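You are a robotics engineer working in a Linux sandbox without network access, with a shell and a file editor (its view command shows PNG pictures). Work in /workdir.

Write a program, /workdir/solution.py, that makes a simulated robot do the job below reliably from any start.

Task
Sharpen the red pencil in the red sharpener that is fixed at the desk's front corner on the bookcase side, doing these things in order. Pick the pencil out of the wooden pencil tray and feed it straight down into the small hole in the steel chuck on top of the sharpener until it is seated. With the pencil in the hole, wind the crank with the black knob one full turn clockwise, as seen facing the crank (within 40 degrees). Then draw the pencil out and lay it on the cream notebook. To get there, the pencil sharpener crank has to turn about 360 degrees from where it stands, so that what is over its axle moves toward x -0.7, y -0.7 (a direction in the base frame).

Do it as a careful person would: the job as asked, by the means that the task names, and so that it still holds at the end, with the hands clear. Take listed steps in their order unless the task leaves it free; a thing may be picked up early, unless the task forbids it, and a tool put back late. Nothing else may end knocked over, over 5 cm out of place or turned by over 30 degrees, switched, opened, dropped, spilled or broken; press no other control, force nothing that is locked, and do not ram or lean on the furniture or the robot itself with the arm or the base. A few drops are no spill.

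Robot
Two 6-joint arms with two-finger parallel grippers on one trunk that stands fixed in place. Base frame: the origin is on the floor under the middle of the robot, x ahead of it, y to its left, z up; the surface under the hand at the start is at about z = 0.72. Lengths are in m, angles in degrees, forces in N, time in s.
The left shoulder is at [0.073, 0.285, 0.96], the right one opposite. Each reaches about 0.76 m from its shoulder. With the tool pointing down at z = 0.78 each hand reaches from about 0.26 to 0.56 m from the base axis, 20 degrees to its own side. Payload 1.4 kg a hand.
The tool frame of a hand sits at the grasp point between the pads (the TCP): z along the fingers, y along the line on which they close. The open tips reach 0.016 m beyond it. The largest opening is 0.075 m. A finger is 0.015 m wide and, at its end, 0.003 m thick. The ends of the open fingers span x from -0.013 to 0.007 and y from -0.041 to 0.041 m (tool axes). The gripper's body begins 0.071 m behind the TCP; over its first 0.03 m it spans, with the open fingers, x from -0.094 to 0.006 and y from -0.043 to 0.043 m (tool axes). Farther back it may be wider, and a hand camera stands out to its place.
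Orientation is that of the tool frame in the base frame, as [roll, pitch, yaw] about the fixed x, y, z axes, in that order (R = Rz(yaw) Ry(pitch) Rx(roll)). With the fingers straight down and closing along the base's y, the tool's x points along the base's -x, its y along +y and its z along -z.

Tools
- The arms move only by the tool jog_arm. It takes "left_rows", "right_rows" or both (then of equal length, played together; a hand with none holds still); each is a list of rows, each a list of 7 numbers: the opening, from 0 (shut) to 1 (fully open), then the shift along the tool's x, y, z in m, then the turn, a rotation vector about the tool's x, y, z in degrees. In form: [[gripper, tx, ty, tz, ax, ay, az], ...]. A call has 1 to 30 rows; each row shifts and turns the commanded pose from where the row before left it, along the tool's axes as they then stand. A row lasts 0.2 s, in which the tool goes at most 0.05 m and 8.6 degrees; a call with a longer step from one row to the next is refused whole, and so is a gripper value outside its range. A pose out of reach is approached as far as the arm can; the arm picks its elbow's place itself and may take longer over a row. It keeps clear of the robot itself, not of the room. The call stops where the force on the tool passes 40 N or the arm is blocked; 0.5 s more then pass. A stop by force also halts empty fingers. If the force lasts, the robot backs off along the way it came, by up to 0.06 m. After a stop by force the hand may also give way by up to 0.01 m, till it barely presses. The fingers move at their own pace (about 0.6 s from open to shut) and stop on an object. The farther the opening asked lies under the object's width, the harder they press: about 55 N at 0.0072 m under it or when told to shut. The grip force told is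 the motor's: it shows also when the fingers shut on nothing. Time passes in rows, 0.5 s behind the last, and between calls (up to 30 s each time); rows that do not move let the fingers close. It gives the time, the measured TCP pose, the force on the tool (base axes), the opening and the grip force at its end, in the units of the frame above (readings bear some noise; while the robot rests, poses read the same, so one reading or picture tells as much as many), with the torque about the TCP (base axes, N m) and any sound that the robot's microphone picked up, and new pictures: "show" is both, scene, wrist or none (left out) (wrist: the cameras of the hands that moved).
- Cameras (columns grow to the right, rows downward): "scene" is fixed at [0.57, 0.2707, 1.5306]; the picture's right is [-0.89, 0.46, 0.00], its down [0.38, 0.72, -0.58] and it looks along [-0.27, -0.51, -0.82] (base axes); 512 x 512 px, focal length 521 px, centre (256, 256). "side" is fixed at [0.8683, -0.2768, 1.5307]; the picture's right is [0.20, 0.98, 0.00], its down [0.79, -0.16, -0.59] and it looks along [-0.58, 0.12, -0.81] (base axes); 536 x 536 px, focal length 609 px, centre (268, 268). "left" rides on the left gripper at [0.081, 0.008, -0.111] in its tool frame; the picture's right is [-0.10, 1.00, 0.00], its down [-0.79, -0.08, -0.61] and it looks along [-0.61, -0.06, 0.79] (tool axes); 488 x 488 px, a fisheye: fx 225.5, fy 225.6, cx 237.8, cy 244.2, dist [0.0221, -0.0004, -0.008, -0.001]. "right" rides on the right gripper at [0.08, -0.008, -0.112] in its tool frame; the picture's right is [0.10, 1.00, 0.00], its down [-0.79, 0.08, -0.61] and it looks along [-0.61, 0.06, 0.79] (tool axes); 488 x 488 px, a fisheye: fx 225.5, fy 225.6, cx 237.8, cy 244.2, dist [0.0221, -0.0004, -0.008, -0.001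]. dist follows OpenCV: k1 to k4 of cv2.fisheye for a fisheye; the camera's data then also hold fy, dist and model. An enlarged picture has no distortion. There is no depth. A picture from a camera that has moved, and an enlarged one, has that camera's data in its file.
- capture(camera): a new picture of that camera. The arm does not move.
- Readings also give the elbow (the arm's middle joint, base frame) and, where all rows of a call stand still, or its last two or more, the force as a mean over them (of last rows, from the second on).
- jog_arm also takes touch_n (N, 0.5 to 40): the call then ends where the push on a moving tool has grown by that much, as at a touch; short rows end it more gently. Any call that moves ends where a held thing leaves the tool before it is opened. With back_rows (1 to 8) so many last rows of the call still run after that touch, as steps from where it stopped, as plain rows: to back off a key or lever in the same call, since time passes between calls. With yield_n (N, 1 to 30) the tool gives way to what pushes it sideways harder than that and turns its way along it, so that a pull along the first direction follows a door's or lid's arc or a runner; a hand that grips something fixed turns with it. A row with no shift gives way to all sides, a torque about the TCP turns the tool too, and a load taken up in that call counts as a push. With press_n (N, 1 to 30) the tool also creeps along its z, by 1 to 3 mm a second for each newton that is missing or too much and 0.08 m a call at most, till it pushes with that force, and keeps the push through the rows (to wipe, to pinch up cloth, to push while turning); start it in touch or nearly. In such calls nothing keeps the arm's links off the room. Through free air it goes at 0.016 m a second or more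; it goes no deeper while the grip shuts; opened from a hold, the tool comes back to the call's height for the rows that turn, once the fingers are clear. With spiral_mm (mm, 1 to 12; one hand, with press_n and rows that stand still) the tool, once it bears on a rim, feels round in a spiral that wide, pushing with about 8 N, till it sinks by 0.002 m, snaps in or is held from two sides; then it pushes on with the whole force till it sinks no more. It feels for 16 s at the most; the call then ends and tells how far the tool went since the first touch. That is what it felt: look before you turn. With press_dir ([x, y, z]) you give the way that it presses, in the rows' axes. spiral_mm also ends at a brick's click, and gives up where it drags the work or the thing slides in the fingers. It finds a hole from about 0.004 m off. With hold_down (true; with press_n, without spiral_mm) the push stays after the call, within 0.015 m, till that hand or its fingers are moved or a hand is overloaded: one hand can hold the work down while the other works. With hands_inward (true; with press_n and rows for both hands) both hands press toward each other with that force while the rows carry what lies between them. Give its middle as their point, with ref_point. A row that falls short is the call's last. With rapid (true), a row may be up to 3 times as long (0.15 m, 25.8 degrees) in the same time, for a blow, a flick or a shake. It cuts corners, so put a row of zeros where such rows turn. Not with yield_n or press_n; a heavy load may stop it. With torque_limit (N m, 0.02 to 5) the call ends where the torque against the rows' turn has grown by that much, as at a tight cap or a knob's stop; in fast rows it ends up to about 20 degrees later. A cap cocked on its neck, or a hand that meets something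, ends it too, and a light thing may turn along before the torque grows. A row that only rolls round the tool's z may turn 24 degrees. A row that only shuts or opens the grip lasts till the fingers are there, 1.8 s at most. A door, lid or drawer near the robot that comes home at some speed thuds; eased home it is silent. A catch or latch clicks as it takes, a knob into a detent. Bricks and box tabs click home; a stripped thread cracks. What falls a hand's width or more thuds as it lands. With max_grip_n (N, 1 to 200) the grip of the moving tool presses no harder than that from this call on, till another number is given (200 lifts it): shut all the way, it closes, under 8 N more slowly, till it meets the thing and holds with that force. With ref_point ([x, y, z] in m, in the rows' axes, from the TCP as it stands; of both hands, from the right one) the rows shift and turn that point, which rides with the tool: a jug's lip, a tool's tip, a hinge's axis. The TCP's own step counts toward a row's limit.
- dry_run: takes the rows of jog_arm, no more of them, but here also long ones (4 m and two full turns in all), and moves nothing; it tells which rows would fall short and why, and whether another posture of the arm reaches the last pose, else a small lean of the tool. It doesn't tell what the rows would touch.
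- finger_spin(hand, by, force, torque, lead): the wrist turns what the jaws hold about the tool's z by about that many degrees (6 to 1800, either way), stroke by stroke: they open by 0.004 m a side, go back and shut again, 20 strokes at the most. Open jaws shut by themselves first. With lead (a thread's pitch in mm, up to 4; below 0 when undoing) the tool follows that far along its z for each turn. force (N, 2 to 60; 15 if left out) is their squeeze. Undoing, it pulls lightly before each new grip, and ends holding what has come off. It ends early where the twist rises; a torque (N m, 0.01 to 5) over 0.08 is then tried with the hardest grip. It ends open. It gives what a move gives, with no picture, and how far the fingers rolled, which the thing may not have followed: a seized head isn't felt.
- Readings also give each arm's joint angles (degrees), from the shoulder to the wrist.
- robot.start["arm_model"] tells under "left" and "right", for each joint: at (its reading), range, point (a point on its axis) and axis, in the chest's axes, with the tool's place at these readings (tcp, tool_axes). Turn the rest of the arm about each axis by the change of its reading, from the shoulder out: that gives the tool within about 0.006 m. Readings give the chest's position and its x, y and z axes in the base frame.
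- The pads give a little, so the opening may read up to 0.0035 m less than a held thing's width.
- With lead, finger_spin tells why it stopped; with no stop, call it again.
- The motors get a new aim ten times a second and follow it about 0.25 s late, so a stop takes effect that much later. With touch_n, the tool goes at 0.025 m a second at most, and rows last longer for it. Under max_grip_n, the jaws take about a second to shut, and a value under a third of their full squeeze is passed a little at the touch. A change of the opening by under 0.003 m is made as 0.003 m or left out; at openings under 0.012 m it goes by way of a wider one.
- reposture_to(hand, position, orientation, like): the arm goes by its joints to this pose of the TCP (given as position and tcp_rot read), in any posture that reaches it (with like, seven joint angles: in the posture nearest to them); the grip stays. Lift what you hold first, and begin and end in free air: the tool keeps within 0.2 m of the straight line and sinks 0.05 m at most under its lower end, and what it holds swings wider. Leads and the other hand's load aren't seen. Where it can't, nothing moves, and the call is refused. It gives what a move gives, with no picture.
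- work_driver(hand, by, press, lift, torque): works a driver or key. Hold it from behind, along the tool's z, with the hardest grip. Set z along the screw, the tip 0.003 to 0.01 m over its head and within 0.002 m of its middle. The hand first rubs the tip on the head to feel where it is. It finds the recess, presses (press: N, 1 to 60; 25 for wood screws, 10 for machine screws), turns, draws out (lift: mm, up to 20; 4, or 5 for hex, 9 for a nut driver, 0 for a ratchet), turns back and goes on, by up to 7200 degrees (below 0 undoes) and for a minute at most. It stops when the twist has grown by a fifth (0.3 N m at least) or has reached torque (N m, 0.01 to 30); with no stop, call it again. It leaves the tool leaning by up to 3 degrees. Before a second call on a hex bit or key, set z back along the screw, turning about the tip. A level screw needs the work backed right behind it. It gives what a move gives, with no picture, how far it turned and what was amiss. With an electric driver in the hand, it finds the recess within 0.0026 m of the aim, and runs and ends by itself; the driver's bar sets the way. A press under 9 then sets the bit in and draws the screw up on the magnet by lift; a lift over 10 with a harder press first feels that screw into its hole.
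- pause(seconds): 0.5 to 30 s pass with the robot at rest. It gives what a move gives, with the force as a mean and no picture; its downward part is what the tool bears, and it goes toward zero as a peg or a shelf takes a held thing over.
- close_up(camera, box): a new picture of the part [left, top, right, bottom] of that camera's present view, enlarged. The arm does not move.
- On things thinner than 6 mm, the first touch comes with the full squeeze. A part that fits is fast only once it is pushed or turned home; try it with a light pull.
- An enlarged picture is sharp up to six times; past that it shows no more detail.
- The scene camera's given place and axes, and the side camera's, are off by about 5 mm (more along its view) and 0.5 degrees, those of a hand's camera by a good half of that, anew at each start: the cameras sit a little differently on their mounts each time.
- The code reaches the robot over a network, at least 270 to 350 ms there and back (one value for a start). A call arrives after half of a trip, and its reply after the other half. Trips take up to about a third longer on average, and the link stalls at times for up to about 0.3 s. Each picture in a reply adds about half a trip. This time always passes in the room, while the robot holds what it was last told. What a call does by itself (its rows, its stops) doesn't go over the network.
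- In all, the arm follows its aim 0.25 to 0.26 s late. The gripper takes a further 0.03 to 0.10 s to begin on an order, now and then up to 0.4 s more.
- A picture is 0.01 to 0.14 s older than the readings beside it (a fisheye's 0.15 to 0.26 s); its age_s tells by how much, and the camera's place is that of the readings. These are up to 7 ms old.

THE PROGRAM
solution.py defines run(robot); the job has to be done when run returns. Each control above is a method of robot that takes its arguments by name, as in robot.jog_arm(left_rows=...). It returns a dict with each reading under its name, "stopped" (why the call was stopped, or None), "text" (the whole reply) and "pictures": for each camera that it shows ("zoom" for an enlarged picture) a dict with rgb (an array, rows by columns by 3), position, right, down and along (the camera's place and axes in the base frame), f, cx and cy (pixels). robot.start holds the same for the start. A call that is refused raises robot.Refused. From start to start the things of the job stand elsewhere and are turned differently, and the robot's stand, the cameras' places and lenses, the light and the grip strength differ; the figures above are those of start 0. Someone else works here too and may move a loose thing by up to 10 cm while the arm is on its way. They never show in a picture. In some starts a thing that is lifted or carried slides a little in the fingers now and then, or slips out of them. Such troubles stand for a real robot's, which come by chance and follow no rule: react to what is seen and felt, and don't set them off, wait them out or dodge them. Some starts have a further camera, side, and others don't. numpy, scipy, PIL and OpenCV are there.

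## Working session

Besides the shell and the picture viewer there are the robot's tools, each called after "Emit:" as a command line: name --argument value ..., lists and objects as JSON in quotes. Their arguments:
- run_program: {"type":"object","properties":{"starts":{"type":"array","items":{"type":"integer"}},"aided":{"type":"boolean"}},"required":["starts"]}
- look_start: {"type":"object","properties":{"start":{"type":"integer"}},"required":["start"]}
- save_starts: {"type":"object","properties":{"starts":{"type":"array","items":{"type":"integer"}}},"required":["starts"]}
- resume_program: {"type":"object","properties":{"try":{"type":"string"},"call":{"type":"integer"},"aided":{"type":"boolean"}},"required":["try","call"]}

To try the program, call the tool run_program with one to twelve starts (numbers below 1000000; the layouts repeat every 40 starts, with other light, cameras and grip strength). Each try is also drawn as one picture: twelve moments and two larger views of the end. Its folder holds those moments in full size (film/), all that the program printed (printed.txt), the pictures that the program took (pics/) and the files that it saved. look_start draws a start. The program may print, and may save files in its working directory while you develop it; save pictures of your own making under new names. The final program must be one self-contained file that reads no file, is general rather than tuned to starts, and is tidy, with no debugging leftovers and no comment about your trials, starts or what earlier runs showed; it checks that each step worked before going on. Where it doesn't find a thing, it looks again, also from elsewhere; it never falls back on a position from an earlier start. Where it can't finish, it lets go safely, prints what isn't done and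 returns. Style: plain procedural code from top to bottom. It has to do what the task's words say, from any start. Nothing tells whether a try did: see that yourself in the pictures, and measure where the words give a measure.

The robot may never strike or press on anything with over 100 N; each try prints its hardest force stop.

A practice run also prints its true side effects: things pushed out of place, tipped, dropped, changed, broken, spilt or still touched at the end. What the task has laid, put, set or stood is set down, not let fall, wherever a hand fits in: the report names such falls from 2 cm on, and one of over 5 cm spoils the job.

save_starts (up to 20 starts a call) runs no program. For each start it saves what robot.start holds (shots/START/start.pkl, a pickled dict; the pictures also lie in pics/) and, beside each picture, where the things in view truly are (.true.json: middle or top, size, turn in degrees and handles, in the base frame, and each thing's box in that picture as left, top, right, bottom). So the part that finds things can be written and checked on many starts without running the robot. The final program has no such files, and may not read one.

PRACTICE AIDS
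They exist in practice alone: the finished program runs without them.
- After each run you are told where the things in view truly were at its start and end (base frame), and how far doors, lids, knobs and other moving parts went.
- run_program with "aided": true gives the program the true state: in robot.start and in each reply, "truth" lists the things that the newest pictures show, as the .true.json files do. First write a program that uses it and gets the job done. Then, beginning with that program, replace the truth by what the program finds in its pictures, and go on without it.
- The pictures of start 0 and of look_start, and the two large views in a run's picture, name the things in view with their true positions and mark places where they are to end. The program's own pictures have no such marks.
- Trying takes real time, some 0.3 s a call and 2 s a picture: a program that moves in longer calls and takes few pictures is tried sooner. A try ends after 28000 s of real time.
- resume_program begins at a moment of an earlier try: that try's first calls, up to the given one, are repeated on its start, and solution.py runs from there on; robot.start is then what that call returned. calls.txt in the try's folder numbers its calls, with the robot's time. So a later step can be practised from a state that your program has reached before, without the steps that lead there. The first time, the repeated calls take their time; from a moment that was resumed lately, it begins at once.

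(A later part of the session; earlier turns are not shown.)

```bash
cd /workdir && ls && cat build.sh && cat p1_head.py p3_move.py
```

```text
__pycache__
build.sh
dv.py
e1.py
e2.py
e3.py
e4.py
ehead.py
final.py
geo.py
kin.py
lib0.py
lib1.py
mont.py
old
ov.py
p1_head.py
p2_find.py
p3_move.py
p4_steps.py
p9_dev.py
pics
runs
shots
show.py
sm.py
sm2.py
solution.py
start0
summ.py
t1.py
t10.py
t11.py
t12.py
t13.py
t14.py
t2.py
t3.py
t4.py
t5.py
t6.py
t7.py
t8.py
t9.py
v
x_crank.py
x_pick.py
x_resume.py
x_slip.py
#!/bin/bash
cd /workdir; cat p1_head.py p2_find.py p3_move.py p4_steps.py > final.py
if [ "$1" = final ]; then cp final.py solution.py; else cat final.py p9_dev.py > solution.py; fi
python3 -m py_compile solution.py && wc -l final.py
"""Sharpen the red pencil and lay it on the notebook.

The right hand picks the pencil up and passes it to the left, which feeds it into the chuck
and winds the crank. The right hand then draws the pencil out and lays it on the notebook.
Lengths are in metres and angles in degrees.
"""
import itertools

import cv2
import numpy as np
from scipy import ndimage
from scipy.optimize import least_squares
from scipy.spatial.transform import Rotation

# Directions. The task names the way in which the top of the crank moves; the desk's front
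# edge runs that way, and the crank's axle points square to it, out of the desk.
UP = np.array([0.0, 0.0, 1.0])
ALONG = np.array([-1.0, -1.0, 0.0]) / np.sqrt(2)
FRONT = np.cross(ALONG, UP)
TOOL_X, TOOL_Y, TOOL_Z = np.eye(3)

# Sizes of the things.
DESK_Z = 0.72
DESK_MIDDLE, DESK_REACH = np.array([0.48, -0.18, DESK_Z]), 0.35
LYING_Z = DESK_Z + 0.0075
PENCIL_LENGTH, CONE_LENGTH = 0.157, 0.014
BOOK_LENGTH, BOOK_WIDTH, BOOK_Z = 0.15, 0.11, DESK_Z + 0.012
CHUCK_Z, HOLE_DEPTH = DESK_Z + 0.122, 0.04
AXLE_Z, CRANK_RADIUS = DESK_Z + 0.066, 0.035
KNOB_OUT, KNOB_RADIUS = 0.082, 0.0125

# How far from its point the pencil is held: for picking up, for feeding and for drawing out.
PICK_HOLD, FEED_HOLD, DRAW_HOLD = 0.048, 0.118, 0.1

# Places in the robot's reach: where the hands meet, and where the right one looks round from.
MEETING = np.array([0.44, -0.18, 0.92])
LOOKOUTS = np.array([[0.38, -0.36, 1.0], [0.38, -0.14, 1.02], [0.26, -0.42, 1.0]])

# Points of a hand, in its tool frame.
FINGERTIP = np.array([0.005, 0.0, 0.016])
LENS = np.array([0.08, 0.0, -0.111])

# An open finger's outline as its hand's camera sees it: outward from the middle, and back
# from the fingertip.
FINGER_OUTLINE = 0.001 * np.array([[39.3, 40], [38, 25], [37.2, 12], [37.2, 3], [39.5, 1],
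                                   [42, 2], [48, 10], [55, 18], [64, 25.5]])


# ------------------------------------------------------------------------------ geometry

def unit(vector):
    return vector / np.linalg.norm(vector, axis=-1, keepdims=True)


def flat(vector):
    return vector * [1.0, 1.0, 0.0]


def turn(axis, angle):
    return cv2.Rodrigues(np.asarray(axis, float) * np.radians(angle))[0]


def frame(x, z):
    """Tool orientation with the fingers along z and the camera's side toward x."""
    x = unit(x - z * (x @ z))
    return np.column_stack([x, np.cross(z, x), z])


def facing(side, pitch):
    """Tool orientation that comes in from a level direction, pointing down by pitch."""
    return frame(-UP, -side * np.cos(np.radians(pitch)) - UP * np.sin(np.radians(pitch)))


def angle_between(a, b):
    return np.degrees(np.arccos(np.clip(unit(a) @ unit(b), -1.0, 1.0)))


# ------------------------------------------------------------------------------- cameras

def camera_of(picture):
    return dict(picture, axes=np.column_stack([picture[k] for k in ("right", "down", "along")]))


def lens_factor(camera, angle):
    return 1 + sum(k * angle ** (2 * i + 2) for i, k in enumerate(camera["dist"]))


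def to_pixels(camera, points):
    x, y, z = np.moveaxis((points - camera["position"]) @ camera["axes"], -1, 0)
    if camera.get("model") == "fisheye":
        radius = np.hypot(x, y) + 1e-9
        angle = np.minimum(np.arctan2(radius, z), 1.4)
        scale = angle * lens_factor(camera, angle) / radius
    else:
        scale = 1 / np.maximum(z, 1e-6)
    return np.stack([camera["cx"] + camera["f"] * x * scale,
                     camera["cy"] + camera.get("fy", camera["f"]) * y * scale], axis=-1)


def fisheye_rays(camera, pixels):
    x = (pixels[..., 0] - camera["cx"]) / camera["f"]
    y = (pixels[..., 1] - camera["cy"]) / camera["fy"]
    radius = angle = np.hypot(x, y) + 1e-9
    for _ in range(6):
        angle = radius / lens_factor(camera, angle)
    scale = np.sin(angle) / radius
    return np.stack([x * scale, y * scale, np.cos(angle)], axis=-1) @ camera["axes"].T


def orientation_error(camera):
    """The turn that takes a hand camera from its reading to where it truly looks.

    Most straight edges in the room are upright or run along or square to the desk.
    """
    grey = cv2.cvtColor(camera["rgb"], cv2.COLOR_RGB2GRAY)
    found = cv2.createLineSegmentDetector().detect((255 * (grey / 255) ** 0.7).astype(np.uint8))[0]
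    if found is None:
        return np.eye(3)
    ends = found.reshape(-1, 2, 2).astype(float)
    lengths = np.linalg.norm(ends[:, 0] - ends[:, 1], axis=1)
    x, y = ((ends.mean(axis=1) - [camera["cx"], camera["cy"]]) / camera["f"]).T
    on_gripper = (y > -0.2) & (np.abs(x) < np.minimum(0.66, 0.48 + 0.8 * y))
    keep = (lengths > 10) & (np.hypot(x, y) < 1.08) & ~on_gripper
    rays, lengths = fisheye_rays(camera, ends[keep]), lengths[keep]
    normals = unit(np.cross(rays[:, 0], rays[:, 1]))
    room = np.array([ALONG, FRONT, UP])

    guesses = np.radians(list(itertools.product(np.arange(-9, 9.1, 1.5), repeat=3)))
    misfits = np.abs(room @ Rotation.from_rotvec(guesses).as_matrix() @ normals.T).min(axis=1)
    support = np.exp(-(misfits / np.radians(1.5)) ** 2) @ lengths
    support *= np.exp(-(guesses ** 2).sum(axis=1) / np.radians(25) ** 2)
    error = cv2.Rodrigues(guesses[support.argmax()])[0]
    for width in np.radians([2, 1.5, 1.2, 1, 1, 0.8, 0.8, 0.8]):
        turned = normals @ error.T
        nearest = room[np.abs(turned @ room.T).argmin(axis=1)]
        misfit, slope = (turned * nearest).sum(axis=1), np.cross(turned, nearest)
        weighted = slope.T * lengths / (1 + (misfit / width) ** 2) ** 2
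        error = cv2.Rodrigues(-np.linalg.solve(weighted @ slope + np.eye(3), weighted @ misfit))[0] @ error
    return error


def log_colours(camera, points):
    """Logarithms of red, green and blue where the camera sees a 2-d array of points."""
    pixels = to_pixels(camera, points).astype(np.float32)
    picture = cv2.GaussianBlur(camera["rgb"].astype(np.float32), (0, 0), 0.6)
    return np.log(cv2.remap(picture, pixels, None, cv2.INTER_LINEAR) + 12)


def mount_error(camera, tcp, tool):
    """How far a hand camera sits from its given place, in tool axes, judged by the open fingers."""
    lens = tool.T @ (camera["position"] - tcp)
    down = unit(np.cross(FINGERTIP - lens, [0.0, 1.0, 0.0]))
    outline = np.linspace(FINGER_OUTLINE[:-1], FINGER_OUTLINE[1:], 7)[1:-1]
    outward = unit(np.diff(FINGER_OUTLINE, axis=0))[:, ::-1] * [1, -1]
    planes = np.array([[[0, sign, 0], down] for sign in (-1, 1)])
    error = np.zeros(3)
    for reach, step in ((0.007, 0.001), (0.0015, 0.00025)):
        guesses = error + list(itertools.product(steps(reach, step), repeat=3))
        warmth = []
        for gap in (0.001, -0.001):
            points = (FINGERTIP + (outline + gap * outward)[:, None] @ planes).reshape(-1, 3)
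            warmth.append(log_colours(camera, tcp + (points - guesses[:, None]) @ tool.T) @ [2, 0, -1])
        contrast = (warmth[0] - warmth[1]).reshape(len(guesses), len(outline), -1).mean(axis=1)
        scores = np.arcsinh(contrast / 0.05).mean(axis=1) - 2000 * (guesses ** 2).sum(axis=1)
        error = guesses[scores.argmax()]
    return error


def grid(origin, across, down, xs, ys):
    """Points of a plane: columns run along across, rows along down."""
    return origin + xs[None, :, None] * across + ys[:, None, None] * down


def steps(reach, step):
    count = int(round(reach / step))
    return np.arange(-count, count + 1) * step


def redness(colours):
    return colours[..., 0] - 2 * colours[..., 1] + colours[..., 2]


def box_mean(image, step, size, offset=(0.0, 0.0)):
    """For each pixel, the mean over a box of that size which lies that far from it."""
    blurred = cv2.blur(image, tuple(2 * int(side / step / 2) + 1 for side in size))
    shift = np.float32([[1, 0, -offset[0] / step], [0, 1, -offset[1] / step]])
    return cv2.warpAffine(blurred, shift, image.shape[::-1], borderMode=cv2.BORDER_REPLICATE)


def best_match(camera, origin, across, down, reach, step, angles, rate):
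    """Lay the picture on a plane and find where, and turned how, rate(colours) is highest.

    Returns the score, the place and the direction of the matched image's rows.
    """
    offsets = steps(reach, step)
    image = log_colours(camera, grid(origin, across, down, offsets, offsets))
    middle, best = len(offsets) // 2, (-np.inf, origin, across)
    for angle in angles:
        spin = cv2.getRotationMatrix2D((middle, middle), float(angle), 1.0)
        scores = rate(cv2.warpAffine(image, spin, image.shape[:2], borderMode=cv2.BORDER_REPLICATE))
        row, column = np.unravel_index(scores.argmax(), scores.shape)
        if scores[row, column] > best[0]:
            spin = turn(np.cross(across, down), angle)
            place = origin + spin @ (offsets[column] * across + offsets[row] * down)
            best = (scores[row, column], place, spin @ across)
    return best


# -------------------------------------------------------------------------------- moving

def pose(rig, side):
    """Where a hand is and how it is truly turned."""
    read = Rotation.from_euler("xyz", rig[side + "_tcp_rot"], degrees=True).as_matrix()
    return np.array(rig[side + "_position"]), rig["error"][side] @ read


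def fingertips(rig, side):
    position, tool = pose(rig, side)
    return position + tool @ FINGERTIP


def reaches(rig, side, position, tool):
    """Whether the arm gets to this pose with some room left in every joint."""
    model, moving = rig["arm_model"][side], [0, 1, 3, 4, 5, 6]
    chest, chest_axes = np.array(rig["chest position"]), np.array(rig["chest axes"]).T
    wanted = rig["error"][side].T @ tool
    low, high = (np.array(model["range"])[moving] + [4, -4]).T
    low[2] = max(low[2], 32)  # a nearly straight elbow tracks badly

    def misfit(angles):
        place, axes = np.array(model["tcp"]), np.array(model["tool_axes"]).T
        for joint, angle in zip(moving[::-1], angles[::-1]):
            spin, point = turn(model["axis"][joint], angle - model["at"][joint]), model["point"][joint]
            place, axes = point + spin @ (place - point), spin @ axes
        return np.r_[chest + chest_axes @ place - position, 0.2 * (chest_axes @ axes - wanted).ravel()]

    start = np.clip(np.array(rig[side + "_joint angles"])[moving], low, high)
    return np.abs(least_squares(misfit, start, bounds=(low, high), max_nfev=40).fun).max() < 0.001


def holds(rig, side):
    return rig["opening"][side] == 0 and 0.003 < rig[side + "_gripper_width"] < 0.0105


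def follow(rig, side, poses, **options):
    """Take a hand through these poses, the first of which is where it stands."""
    rows = []
    for (start, tool), (end, next_tool) in zip(poses, poses[1:]):
        shift = tool.T @ rig["error"][side] @ (end - start)
        spin = Rotation.from_matrix(tool.T @ next_tool).as_rotvec(degrees=True)
        rows.append([rig["opening"][side]] + shift.tolist() + spin.tolist())
    for first in range(0, len(rows), 30):
        rig.update(rig["robot"].jog_arm(**{side + "_rows": rows[first:first + 30]}, **options))
        if rig["holder"] == side and not holds(rig, side):
            rig["holder"] = None
            raise RuntimeError(f"the pencil left the {side} hand")
        if rig["stopped"] and "press_n" not in options:
            raise RuntimeError(rig["stopped"])


def move(rig, side, position, tool, within=0.015, pace=0.03):
    """Go straight to a pose, and make up for the soft joints till the hand is within that of it."""
    shortfall = np.zeros(3)
    for correction in range(10):
        start, start_tool = pose(rig, side)
        spin = Rotation.from_matrix(start_tool.T @ tool).as_rotvec(degrees=True)
        distance, angle = np.linalg.norm(position - start), np.linalg.norm(spin)
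        if correction and distance < within and angle < 1 + 150 * within:
            return
        if np.linalg.norm(shortfall) > 0.03:
            raise RuntimeError(f"the {side} hand does not get to its place")
        shares = np.linspace(0, 1, 2 + int(max(distance / pace, angle / 7)))
        follow(rig, side, [(start + share * (position - start), start_tool @ turn(spin, share))
                           for share in shares])
        if correction:
            shortfall += position - pose(rig, side)[0]


def shift(rig, side, offset, pace=0.03):
    position, tool = pose(rig, side)
    move(rig, side, position + offset, tool, pace=pace)


def press_down(rig, side, force, seconds, **options):
    """Let a hand creep straight down till it pushes with that force."""
    position, tool = pose(rig, side)
    way = tool.T @ rig["error"][side] @ -UP
    follow(rig, side, [(position, tool)] * (1 + 5 * seconds), press_n=force, press_dir=way.tolist(), **options)


def back_off(rig, side, distance):
    shift(rig, side, -distance * pose(rig, side)[1][:, 2], pace=0.015)


def rise(rig, side):
    """Lift a hand above the things on the desk."""
    position, _ = pose(rig, side)
    if position[2] < 0.86:
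        inward = unit(flat(np.array(rig[side + "_elbow"]) - position))
        shift(rig, side, (0.88 - position[2]) * (UP + 0.3 * inward))


def stand_back(rig):
    """Take the left hand out of the right one's way, to a place in front of the desk."""
    move(rig, "left", rig["hole"] + 0.2 * FRONT + 0.12 * UP, facing(FRONT, 30))


def grip(rig, side, opening, **options):
    rig["opening"][side] = opening
    if rig["holder"] == side:
        rig["holder"] = None
    follow(rig, side, [pose(rig, side)] * 2, **options)


def take_pencil(rig, side, point, direction):
    """Shut a hand on the pencil, which has its point there, and note how it sits in the hand."""
    grip(rig, side, 0, max_grip_n=200)
    if not holds(rig, side):
        raise RuntimeError(f"the {side} hand missed the pencil")
    rig["holder"], rig["set down"] = side, False
    note_pencil(rig, point, direction)


def note_pencil(rig, point, direction):
    position, tool = pose(rig, rig["holder"])
    rig["held"] = (tool.T @ (point - position), tool.T @ direction)


def held_pencil(rig):
    """The held pencil's point and direction."""
    position, tool = pose(rig, rig["holder"])
    return position + tool @ rig["held"][0], tool @ rig["held"][1]


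def carrying_pose(rig, point, direction, like):
    """The pose, turned about like that, which gives the held pencil this point and direction."""
    tool = Rotation.align_vectors(direction, like @ rig["held"][1])[0].as_matrix() @ like
    return point - tool @ rig["held"][0], tool


# ------------------------------------------------------------------------------- looking

def true_camera(rig, name, picture):
    camera = dict(camera_of(picture), name=name)
    if name in rig["error"]:
        (tcp, tool), error = pose(rig, name), rig["error"][name]
        camera["position"] = tcp + error @ (camera["position"] - tcp) + tool @ rig["mount"][name]
        camera["axes"] = error @ camera["axes"]
    return camera


def look(rig, name):
    """A new picture. From a hand's camera it also tells how that hand is truly turned."""
    picture = rig["robot"].capture(camera=name)["pictures"][name]
    if name in rig["error"]:
        rig["error"][name] = orientation_error(camera_of(picture))
    return true_camera(rig, name, picture)


def enlarge(rig, camera, points):
    """A new, enlarged picture of the part of a camera's view that holds these points."""
    pixels, size = to_pixels(camera, np.array(points)), len(camera["rgb"])
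    half = np.clip(np.ptp(pixels, axis=0).max() / 2 + 15, size / 12, size / 2)
    middle = np.clip((pixels.min(axis=0) + pixels.max(axis=0)) / 2, half, size - half)
    box = [int(edge) for edge in (*(middle - half), *(middle + half))]
    reply = rig["robot"].close_up(camera=camera["name"], box=box)
    return true_camera(rig, camera["name"], reply["pictures"]["zoom"])


def views(rig):
    """Pictures to search in: the fixed cameras', then the right hand's from above the desk."""
    for name in rig["fixed"]:
        yield look(rig, name)
    for place in LOOKOUTS:
        rise(rig, "right")
        move(rig, "right", place, frame(ALONG, -UP))
        yield look(rig, "right")
        yield look(rig, "scene")


def spot_lying_pencil(rig, camera, guess, reach):
    """The lying pencil's point and the direction that it points in, or None."""
    bar = find_red_bar(camera, flat(guess) + UP * LYING_Z, ALONG, FRONT, reach, range(-90, 90, 2), 0.13)
    if bar is None or (bar[0] - rig["hole"]) @ FRONT > 0.05:  # beyond the desk's front edge
        return None
    place, direction = bar
    camera = enlarge(rig, camera, [place + 0.11 * direction, place - 0.11 * direction])
    ends = trace_shaft(camera, place, direction, UP)
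    if ends is None or not 0.11 < np.linalg.norm(ends[0] - ends[1]) < 0.18:
        return None
    direction = unit(ends[0] - ends[1])
    front, rear = cone_contrast(camera, ends[0], direction), cone_contrast(camera, ends[1], -direction)
    if rear > front:
        ends, direction = ends[::-1], -direction
    return ends[0] + CONE_LENGTH * direction, direction


def spot_held_shaft(camera, place, direction, length):
    """The front and rear end of a shaft that is in the air about there, or None."""
    sideways = unit(np.cross(camera["position"] - place, direction))
    bar = find_red_bar(camera, place, direction, sideways, 0.025, np.arange(-20, 21), length)
    return None if bar is None else trace_shaft(camera, *bar, np.cross(direction, sideways))


def cross_rays(rays):
    """The point nearest to some lines, each given by two points on it."""
    squares = [np.eye(3) - np.outer(unit(b - a), unit(b - a)) for a, b in rays]
    return np.linalg.solve(sum(squares), sum(square @ a for square, (a, _) in zip(squares, rays)))


def cross_sightings(sightings):
    """A shaft's front end, rear end and direction, from two cameras' places and the ends seen."""
    normals = [unit(np.cross(*(ends - lens))) for lens, ends in sightings]
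    offsets = [normal @ lens for normal, (lens, _) in zip(normals, sightings)]
    direction = unit(np.cross(*normals))
    base = np.linalg.solve(normals + [direction], offsets + [0.0])
    direction *= np.sign(direction @ np.subtract(*sightings[0][1]))
    marks = [cross_rays([(base, base + direction), (lens, end)]) @ direction
               for lens, ends in sightings for end in ends]
    return base + max(marks) * direction, base + min(marks) * direction, direction


def survey_shaft(rig, side, tool, stands, place, direction):
    """Measure a shaft that is in the air about there, by looking from two places of a hand."""
    sightings = []
    for position in stands:
        move(rig, side, position, tool, 0.006)
        camera = enlarge(rig, look(rig, side), [place + 0.1 * direction, place - 0.1 * direction])
        ends = spot_held_shaft(camera, place, direction, 0.08)
        if ends is None:
            raise RuntimeError(f"the {side} hand does not see the pencil")
        sightings.append((camera["position"], ends))
    front, rear, seen = cross_sightings(sightings)
    if angle_between(seen, direction) > 25 or np.linalg.norm(np.cross(place - front, seen)) > 0.045:
        raise RuntimeError(f"the {side} hand's views of the pencil do not agree")
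    return front, rear, seen
```

```bash
cd /workdir && cat p4_steps.py
```

```text
# ----------------------------------------------------------------- picking and laying down

def above(rig, place, direction):
    """A pose from which the right hand's camera sees all of a thing that lies there."""
    for lean in (0, 10, 20, 30, 40):
        for heading in (direction, ALONG):
            tool = frame(heading, -UP) @ turn(TOOL_Y, -lean)
            position = flat(place) - heading * (0.02 - 0.005 * lean) + UP * 0.89
            if reaches(rig, "right", position, tool):
                return position, tool
    raise RuntimeError("the right hand cannot look from there")


def locate_pencil(rig):
    """Find the lying pencil, and end with the right hand above it."""
    for camera in views(rig):
        pencil = spot_lying_pencil(rig, camera, DESK_MIDDLE, DESK_REACH)
        for _ in range(3):
            if pencil is None:
                break
            middle = pencil[0] - PENCIL_LENGTH / 2 * pencil[1]
            rise(rig, "right")
            move(rig, "right", *above(rig, middle, pencil[1] * np.sign(pencil[1] @ ALONG)))
            pencil = spot_lying_pencil(rig, look(rig, "right"), middle, 0.13)
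            if pencil and np.linalg.norm(pencil[0] - PENCIL_LENGTH / 2 * pencil[1] - middle) < 0.04:
                return pencil
    raise RuntimeError("the pencil is not to be seen")


def picking_tilt(rig, spot, direction):
    """How the right hand leans and rolls from straight down to reach a spot of the pencil."""
    for roll, lean in itertools.product((0, 10, -10, 20, -20), (20, 25, 30, 35, 40, 10, 0)):
        tilt = turn(TOOL_X, roll) @ turn(TOOL_Y, -lean)
        tool = frame(direction, -UP) @ tilt
        if all(reaches(rig, "right", spot + UP * height - tool @ FINGERTIP, tool) for height in (-0.01, 0.04)):
            return tilt
    return None


def follow_pencil(rig, point, direction):
    """Look again at the front part of the lying pencil, from close by."""
    spot = point - PICK_HOLD * direction
    camera = enlarge(rig, look(rig, "right"), [spot + 0.06 * direction, spot - 0.03 * direction])
    bar = find_red_bar(camera, spot + 0.01 * direction, direction, np.cross(UP, direction),
                       0.015, np.arange(-8, 9), 0.05)
    ends = bar and trace_shaft(camera, *bar, UP)
    if ends is None or np.linalg.norm(ends[0] + CONE_LENGTH * direction - point) > 0.025:
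        raise RuntimeError("the pencil is no longer where it was")
    direction = unit(ends[0] - ends[1])
    return ends[0] + CONE_LENGTH * direction, direction, camera


def hover(rig, point, direction, tilt):
    """Bring the right fingertips over the pencil. Returns what follow_pencil sees from there."""
    for height in (0.045, 0.04):
        tool = frame(direction, -UP) @ tilt
        move(rig, "right", point - PICK_HOLD * direction + height * UP - tool @ FINGERTIP, tool, 0.005)
        point, direction, camera = follow_pencil(rig, point, direction)
    return point, direction, camera


def touch_down(rig, point, direction, aside):
    """Lower the right hand till it touches down that far beside the pencil's axis.

    It goes in small steps that never turn back, so that the joints' play stays taken up.
    Returns the pencil's point and direction as last seen.
    """
    for step in range(24):
        to_spot = point - PICK_HOLD * direction + aside * np.cross(UP, direction) - fingertips(rig, "right")
        if to_spot[2] > -0.005:
            break
        shift(rig, "right", 0.5 * flat(to_spot) - 0.003 * UP)
        if step % 3 == 2 and to_spot[2] < -0.012:
            point, direction, _ = follow_pencil(rig, point, direction)
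    press_down(rig, "right", 3, 2)
    return point, direction


def make_room(rig, point, direction, tilt):
    """Part the pencil from any other that lies against it, and end with the fingertips over it.

    The shut fingertips wedge in between the two and open a little.
    """
    for _ in range(5):
        rig["opening"]["right"] = 0.23
        point, direction, camera = hover(rig, point, direction, tilt)
        neighbour = find_neighbour(camera, point - PICK_HOLD * direction, direction)
        if neighbour is None:
            return point, direction
        rig["opening"]["right"] = 0.0
        touch_down(rig, point, direction, neighbour / 2)
        rig["opening"]["right"] = 0.165
        press_down(rig, "right", 3, 1)
        shift(rig, "right", 0.03 * UP, pace=0.01)
    rig["opening"]["right"] = 0.23
    return hover(rig, point, direction, tilt)[:2]


def pick_up(rig):
    """Pick the lying pencil up with the right fingertips; the wrong way round if need be."""
    grip(rig, "right", 1.0)
    point, direction = locate_pencil(rig)
    for sense in (1, -1):
        tilt = picking_tilt(rig, point - PICK_HOLD * direction, direction)
        if tilt is not None:
            break
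        point, direction = point - (PENCIL_LENGTH + CONE_LENGTH) * direction, -direction
    else:
        raise RuntimeError("the pencil is out of reach")
    point, direction = touch_down(rig, *make_room(rig, point, direction, tilt), 0.0)
    tips = fingertips(rig, "right")
    to_point = (point - tips) @ direction - (PENCIL_LENGTH + CONE_LENGTH) * (sense < 0)
    take_pencil(rig, "right", tips + 0.003 * UP + to_point * direction, sense * direction)
    shift(rig, "right", 0.04 * UP, pace=0.01)
    rise(rig, "right")


def put_down(rig, middle, directions):
    """Set the held pencil down with its middle there, in the first direction that the arm allows."""
    side, sense = rig["holder"], np.sign(rig["held"][1][0])
    for roll, direction in itertools.product((0, 10, -10, 20, -20, 30, -30, 45, -45), directions):
        like = frame(sense * direction, -UP) @ turn(TOOL_X, roll)
        position, tool = carrying_pose(rig, middle + PENCIL_LENGTH / 2 * direction, direction, like)
        body = position + np.outer(np.linspace(-0.07, 0.09, 5), tool[:, 0]) - 0.09 * tool[:, 2]
        if (np.linalg.norm(flat(body - rig["hole"]), axis=1).min() > 0.09
                and all(reaches(rig, side, position + UP * height, tool) for height in (0.0, 0.07))):
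            break
    else:
        raise RuntimeError("the place for the pencil is out of reach")
    move(rig, side, position + 0.07 * UP, tool)
    move(rig, side, position + 0.025 * UP, tool, 0.004)
    press_down(rig, side, 3, 4)
    if pose(rig, side)[0][2] > position[2] + 0.02:
        raise RuntimeError("the pencil does not get down")
    grip(rig, side, 0.3)
    rig["set down"] = True
    shift(rig, side, 0.04 * UP, pace=0.01)
    rise(rig, side)


def put_aside(rig):
    """Set the held pencil down beside the sharpener, pointing away from it as far as can be."""
    middle = flat(rig["hole"]) + 0.2 * ALONG - 0.03 * FRONT + UP * (BOOK_Z + 0.004)
    put_down(rig, middle, [turn(UP, angle) @ ALONG for angle in sorted(range(-180, 180, 30), key=abs)])


# ------------------------------------------------------------------------------- feeding

def taking_tool(direction):
    """How the left hand is turned to take a level pencil, leaning away from the right hand."""
    inward = facing(FRONT, 25)[:, 2]
    return frame(direction, unit(inward - direction * (direction @ inward))) @ turn(TOOL_Y, 30)


def hand_over(rig):
    """Pass the pencil from the right hand to the left, which takes it near its rear end."""
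    like = frame(ALONG, -UP)
    move(rig, "right", *carrying_pose(rig, MEETING + PICK_HOLD * ALONG, ALONG, like), 0.005)
    look(rig, "right")
    point, direction = held_pencil(rig)
    spot, tool = point - FEED_HOLD * direction, taking_tool(direction)
    rig["opening"]["left"] = 0.7
    stands = [spot - 0.09 * tool[:, 2] - 0.05 * UP, spot - 0.06 * tool[:, 2] + 0.01 * UP]
    front, rear, direction = survey_shaft(rig, "left", tool, stands, spot + 0.03 * direction, direction)
    point = min(front + CONE_LENGTH * direction, rear + PENCIL_LENGTH * direction,
                key=lambda seen: abs((seen - point) @ direction))  # one end may be hidden
    move(rig, "left", point - FEED_HOLD * direction, taking_tool(direction), 0.002, pace=0.012)
    take_pencil(rig, "left", point, direction)
    grip(rig, "right", 0.4)
    back_off(rig, "right", 0.07)


def watch_chuck(rig):
    """Bring the right hand's camera to look down on the chuck, and find the hole in its view."""
    side = turn(UP, 15) @ ALONG
    tool = facing(side, 48)
    rig["opening"]["right"] = 1.0
    rise(rig, "right")
    move(rig, "right", rig["hole"] + 0.23 * side + 0.18 * UP - tool @ LENS, tool)
    camera = look(rig, "right")
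    hole = find_hole(enlarge(rig, camera, [rig["hole"] + 0.04 * UP, rig["hole"] - 0.04 * UP]), rig["hole"], 0.03)
    if hole is None:
        raise RuntimeError("the right hand does not see the hole")
    rig["hole"] = hole
    return camera


def aim_pencil(rig, right_camera, holes):
    """Measure the pencil in the left hand against the hole.

    Each hand's camera sees the pencil beside the hole, so its own place hardly matters.
    """
    cameras = {"right": right_camera, "left": look(rig, "left")}
    point, direction = held_pencil(rig)
    offset, sightings = point - holes["left"], []
    for name, camera in cameras.items():
        guess = holes[name] + offset
        camera = enlarge(rig, camera, [holes[name] - 0.02 * UP, guess - 0.07 * direction])
        ends = spot_held_shaft(camera, guess - 0.045 * direction, direction, 0.05)
        hole = find_hole(camera, holes[name], 0.025)
        if ends is None or hole is None:
            raise RuntimeError(f"the {name} hand does not see the pencil and the hole")
        holes[name] = hole
        sightings.append((camera["position"] - hole, ends - hole))
    shoulder, _, direction = cross_sightings(sightings)
    note_pencil(rig, holes["left"] + shoulder + CONE_LENGTH * direction, direction)
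    rig["sight of hole"] = (cameras["left"]["position"], holes["left"])


def insert(rig):
    """Feed the pencil in the left hand straight down into the hole, and let go of it.

    The last stretch goes in small steps that never turn back, so that the joints' play stays
    taken up. It aims a little to the hand's side, as a touch bends the point the other way.
    """
    like = facing(FRONT, 30)
    move(rig, "left", *carrying_pose(rig, rig["hole"] + 0.06 * UP, -UP, like))
    camera = watch_chuck(rig)
    holes = {"right": rig["hole"], "left": rig["hole"]}
    for height in (0.045, 0.035, 0.025):
        move(rig, "left", *carrying_pose(rig, holes["left"] + height * UP, -UP, like), 0.003)
        aim_pencil(rig, camera, holes)
    for _ in range(22):
        shift(rig, "left", flat(holes["left"] + 0.0004 * FRONT - held_pencil(rig)[0]) - 0.003 * UP)
        height = held_pencil(rig)[0][2] - CHUCK_Z
        if 0.002 < height < 0.016:
            aim_pencil(rig, camera, holes)
        if height < -0.022:
            break
    press_down(rig, "left", 5, 3)
    if held_pencil(rig)[0][2] > CHUCK_Z - HOLE_DEPTH + 0.01:
        raise RuntimeError("the pencil does not seat")
    grip(rig, "left", 0.5)
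    shift(rig, "left", 0.09 * FRONT, pace=0.015)


def pencil_stands(rig):
    """Whether the pencil stands seated in the chuck."""
    camera = watch_chuck(rig)
    camera = enlarge(rig, camera, [rig["hole"], rig["hole"] + PENCIL_LENGTH * UP])
    ends = spot_held_shaft(camera, rig["hole"] + 0.05 * UP, -UP, 0.07)
    return ends is not None and -0.035 < ends[1][2] - (CHUCK_Z - HOLE_DEPTH + PENCIL_LENGTH) < 0.015


def feed_pencil(rig):
    if rig["hole"] is None:
        rig["hole"] = next((hole for hole in map(find_sharpener, views(rig)) if hole is not None), None)
        if rig["hole"] is None:
            raise RuntimeError("the sharpener is not to be seen")
    if rig["holder"] is None and "sight of hole" in rig and pencil_stands(rig):
        return
    if rig["holder"] is None:
        pick_up(rig)
    if rig["held"][1] @ TOOL_X < 0:
        put_aside(rig)
        pick_up(rig)
    if rig["holder"] == "right":
        hand_over(rig)
    insert(rig)
    if not pencil_stands(rig):
        raise RuntimeError("the pencil does not stand in the chuck")


# ------------------------------------------------------------------------------ cranking

def spoke(angle):
    """From the axle to the knob, at an angle that grows clockwise as seen facing the crank."""
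    return CRANK_RADIUS * turn(FRONT, -angle) @ ALONG


def spot_knob(rig):
    """Look at the crank from two places in front of it. Returns its angle and where the knob is.

    The knob's distance also tells where on the left hand's line of sight the hole lies, and so
    where the axle is.
    """
    lens, hole = rig["sight of hole"]
    axle, rays = hole + (AXLE_Z - CHUCK_Z) * UP + KNOB_OUT * FRONT, []
    rig["opening"]["left"] = 1.0
    for aside in (-0.035, 0.035):
        move(rig, "left", axle + 0.07 * FRONT + 0.07 * UP + aside * ALONG, facing(FRONT, 30))
        camera = enlarge(rig, look(rig, "left"), [axle + 2 * spoke(angle) for angle in range(0, 360, 90)])
        knob = find_knob(camera, axle)
        if knob is None:
            raise RuntimeError("the knob is not to be seen")
        rays.append((camera["position"], knob))
    knob = cross_rays(rays)
    arm = knob - axle - (hole - lens) * ((knob - axle) @ FRONT) / ((hole - lens) @ FRONT)
    if abs(np.linalg.norm(arm) - CRANK_RADIUS) > 0.012:
        raise RuntimeError("what looks like the knob is not on the crank")
    return np.degrees(np.arctan2(-arm @ UP, arm @ ALONG)), knob


def stroke(rig, knob, angle, sweep):
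    """Take the knob and carry it round by up to half a turn, the hand rolling with it.

    The command leads the hand by a bounded amount, enough for the joints' friction but too
    little to fight the crank's own circle.
    """
    axle, marks = knob - spoke(angle) + 0.003 * FRONT, np.linspace(0, sweep, 2 + int(abs(sweep) / 8))
    for pitch in (25, 30, 35, 40):
        tools = [facing(FRONT, pitch) @ turn(TOOL_Z, done - sweep / 2) for done in marks]
        poses = [(axle + spoke(angle + done) + 0.002 * tool[:, 0], tool) for done, tool in zip(marks, tools)]
        if all(reaches(rig, "left", *step) for step in poses[::7] + poses[-1:]):
            break
    position, tool = poses[0]
    rig["opening"]["left"] = 0.65
    move(rig, "left", position - 0.06 * tool[:, 2], tool, 0.006)
    move(rig, "left", position, tool, 0.002, pace=0.012)
    grip(rig, "left", 0, max_grip_n=15)
    if not 0.018 < rig["left_gripper_width"] < 0.041:
        raise RuntimeError("the left hand missed the knob")
    rig["turned"] += sweep / 2
    lead = np.zeros(3)
    for last, (position, tool) in zip(poses, poses[1:]):
        change = last[0] - pose(rig, "left")[0] - 0.45 * lead
        lead += change
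        follow(rig, "left", [last, (position + change, tool)])
    follow(rig, "left", [(position, tool), (position - lead / 2, tool)])
    grip(rig, "left", 0.8, max_grip_n=200)
    back_off(rig, "left", 0.06)


def wind_crank(rig):
    """Wind the crank stroke by stroke, and count its turn by where the knob is seen between them."""
    for _ in range(6):
        angle, knob = spot_knob(rig)
        seen = angle - rig.setdefault("first angle", angle)
        rig["turned"] += (seen - rig["turned"] + 180) % 360 - 180
        if abs(rig["turned"] - 360) < 22:
            return
        stroke(rig, knob, angle, min(360 - rig["turned"], 182))
    raise RuntimeError("the crank does not come round")


# ---------------------------------------------------------------- drawing out and laying

def draw_out(rig):
    """Take the standing pencil with the right hand and lift it clear of the chuck."""
    spot = rig["hole"] + (DRAW_HOLD - HOLE_DEPTH) * UP
    for pitch in (0, 5, 10, 15, 20):
        tool = facing(ALONG, pitch)
        stands = [spot - 0.06 * tool[:, 2] + aside * FRONT for aside in (-0.03, 0.025)]
        if all(reaches(rig, "right", stand, tool) for stand in stands):
            break
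    rig["opening"]["right"] = 1.0
    foot, top, direction = survey_shaft(rig, "right", tool, stands, spot - 0.02 * UP, -UP)
    spot = foot - (DRAW_HOLD - HOLE_DEPTH) * direction
    scale = (PENCIL_LENGTH - HOLE_DEPTH) / np.linalg.norm(top - foot)
    if 0.88 < scale < 1.06:  # the pencil's length tells its distance better than the two views do
        lens = np.mean(stands, axis=0) + tool @ LENS
        spot = lens + scale * (spot - lens)
    move(rig, "right", spot - 0.005 * tool[:, 2], tool, 0.002, pace=0.012)
    take_pencil(rig, "right", spot - DRAW_HOLD * UP, -UP)
    position, tool = pose(rig, "right")
    for height in (0.02, 0.04, 0.07):
        move(rig, "right", position + height * UP, tool, pace=0.005)


def locate_book(rig):
    """Find the notebook, and end with the right hand above it. Returns that hand's picture."""
    searches = (find_book(camera, DESK_MIDDLE, DESK_REACH) for camera in views(rig))
    for book in itertools.chain([rig["book"]], searches):
        for _ in range(3):
            if book is None:
                break
            guess = book[0]
            move(rig, "right", *above(rig, guess, ALONG))
            camera = look(rig, "right")
            book = rig["book"] = find_book(camera, guess, 0.12)
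            if book and np.linalg.norm(book[0] - guess) < 0.04:
                return camera
    raise RuntimeError("the notebook is not to be seen")


def lies_on_book(rig):
    """Whether the pencil lies about in the middle of the notebook."""
    rig["opening"]["right"] = 1.0
    camera = locate_book(rig)
    middle, long_side = rig["book"]
    pencil = spot_lying_pencil(rig, camera, middle, 0.1)
    if pencil is None:
        return False
    offset = pencil[0] - PENCIL_LENGTH / 2 * pencil[1] - middle
    return abs(offset @ long_side) < 0.035 and abs(offset @ np.cross(UP, long_side)) < 0.03


def lay_pencil(rig):
    if rig["holder"] is None:
        if rig["set down"] and lies_on_book(rig):
            return
        stand_back(rig)
        if pencil_stands(rig):
            draw_out(rig)
        else:
            pick_up(rig)
    locate_book(rig)
    middle, long_side = rig["book"]
    directions = [sign * turn(UP, angle) @ long_side
                  for angle in (30, -30, 15, -15, 0, 45, -45) for sign in (1, -1)]
    put_down(rig, middle + 0.004 * UP, [d for d in directions if d @ ALONG * rig["held"][1][0] > -0.1])
    if not lies_on_book(rig):
        raise RuntimeError("the pencil does not lie on the notebook")


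# ------------------------------------------------------------------------------- the job

def set_up(robot):
    """All that the steps share: the newest readings, the hands' errors and what has been seen."""
    pictures = robot.start["pictures"]
    rig = dict(robot.start, robot=robot, holder=None, hole=None, turned=0.0, error={}, mount={}, opening={})
    rig["set down"] = False
    rig["fixed"] = [name for name in ("scene", "side") if name in pictures]
    rig["book"] = find_book(camera_of(pictures["scene"]), DESK_MIDDLE, DESK_REACH)
    for side in ("left", "right"):
        rig["error"][side], rig["opening"][side] = np.eye(3), 1.0
        camera = camera_of(pictures[side])
        rig["mount"][side] = mount_error(camera, *pose(rig, side))
        rig["error"][side] = orientation_error(camera)
    return rig


def get_clear(rig):
    """Take both hands away from what they were doing, an empty one first."""
    for side in sorted(("left", "right"), key=lambda side: side == rig["holder"]):
        if rig["holder"] == side:
            shift(rig, side, np.clip(0.92 - held_pencil(rig)[0][2], 0, 0.07) * UP, pace=0.01)
        elif rig[side + "_position"][2] < 0.97:
            grip(rig, side, min(1.0, rig[side + "_gripper_width"] / 0.075 + 0.23), max_grip_n=200)
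            back_off(rig, side, 0.04)
    if rig["holder"] != "left" and rig["hole"] is not None:
        stand_back(rig)


def attempt(rig, name, step):
    """Whether a step runs to its end."""
    try:
        step(rig)
        return True
    except (RuntimeError, rig["robot"].Refused) as trouble:
        print(f"Trouble with {name}: {trouble}.")
        return False


def run(robot):
    rig = set_up(robot)
    tasks = [("feeding the pencil into the sharpener", feed_pencil),
             ("winding the crank", wind_crank),
             ("laying the pencil on the notebook", lay_pencil)]
    for number, (name, task) in enumerate(tasks):
        for _ in range(7):
            if attempt(rig, name, task):
                break
            attempt(rig, "getting clear", get_clear)
        else:
            if rig["holder"]:
                attempt(rig, "putting the pencil aside", put_aside)
            print("Not done: " + ", ".join(name for name, _ in tasks[number:]) + ".")
            return
    print("Done: the pencil is sharpened and lies on the notebook.")
```

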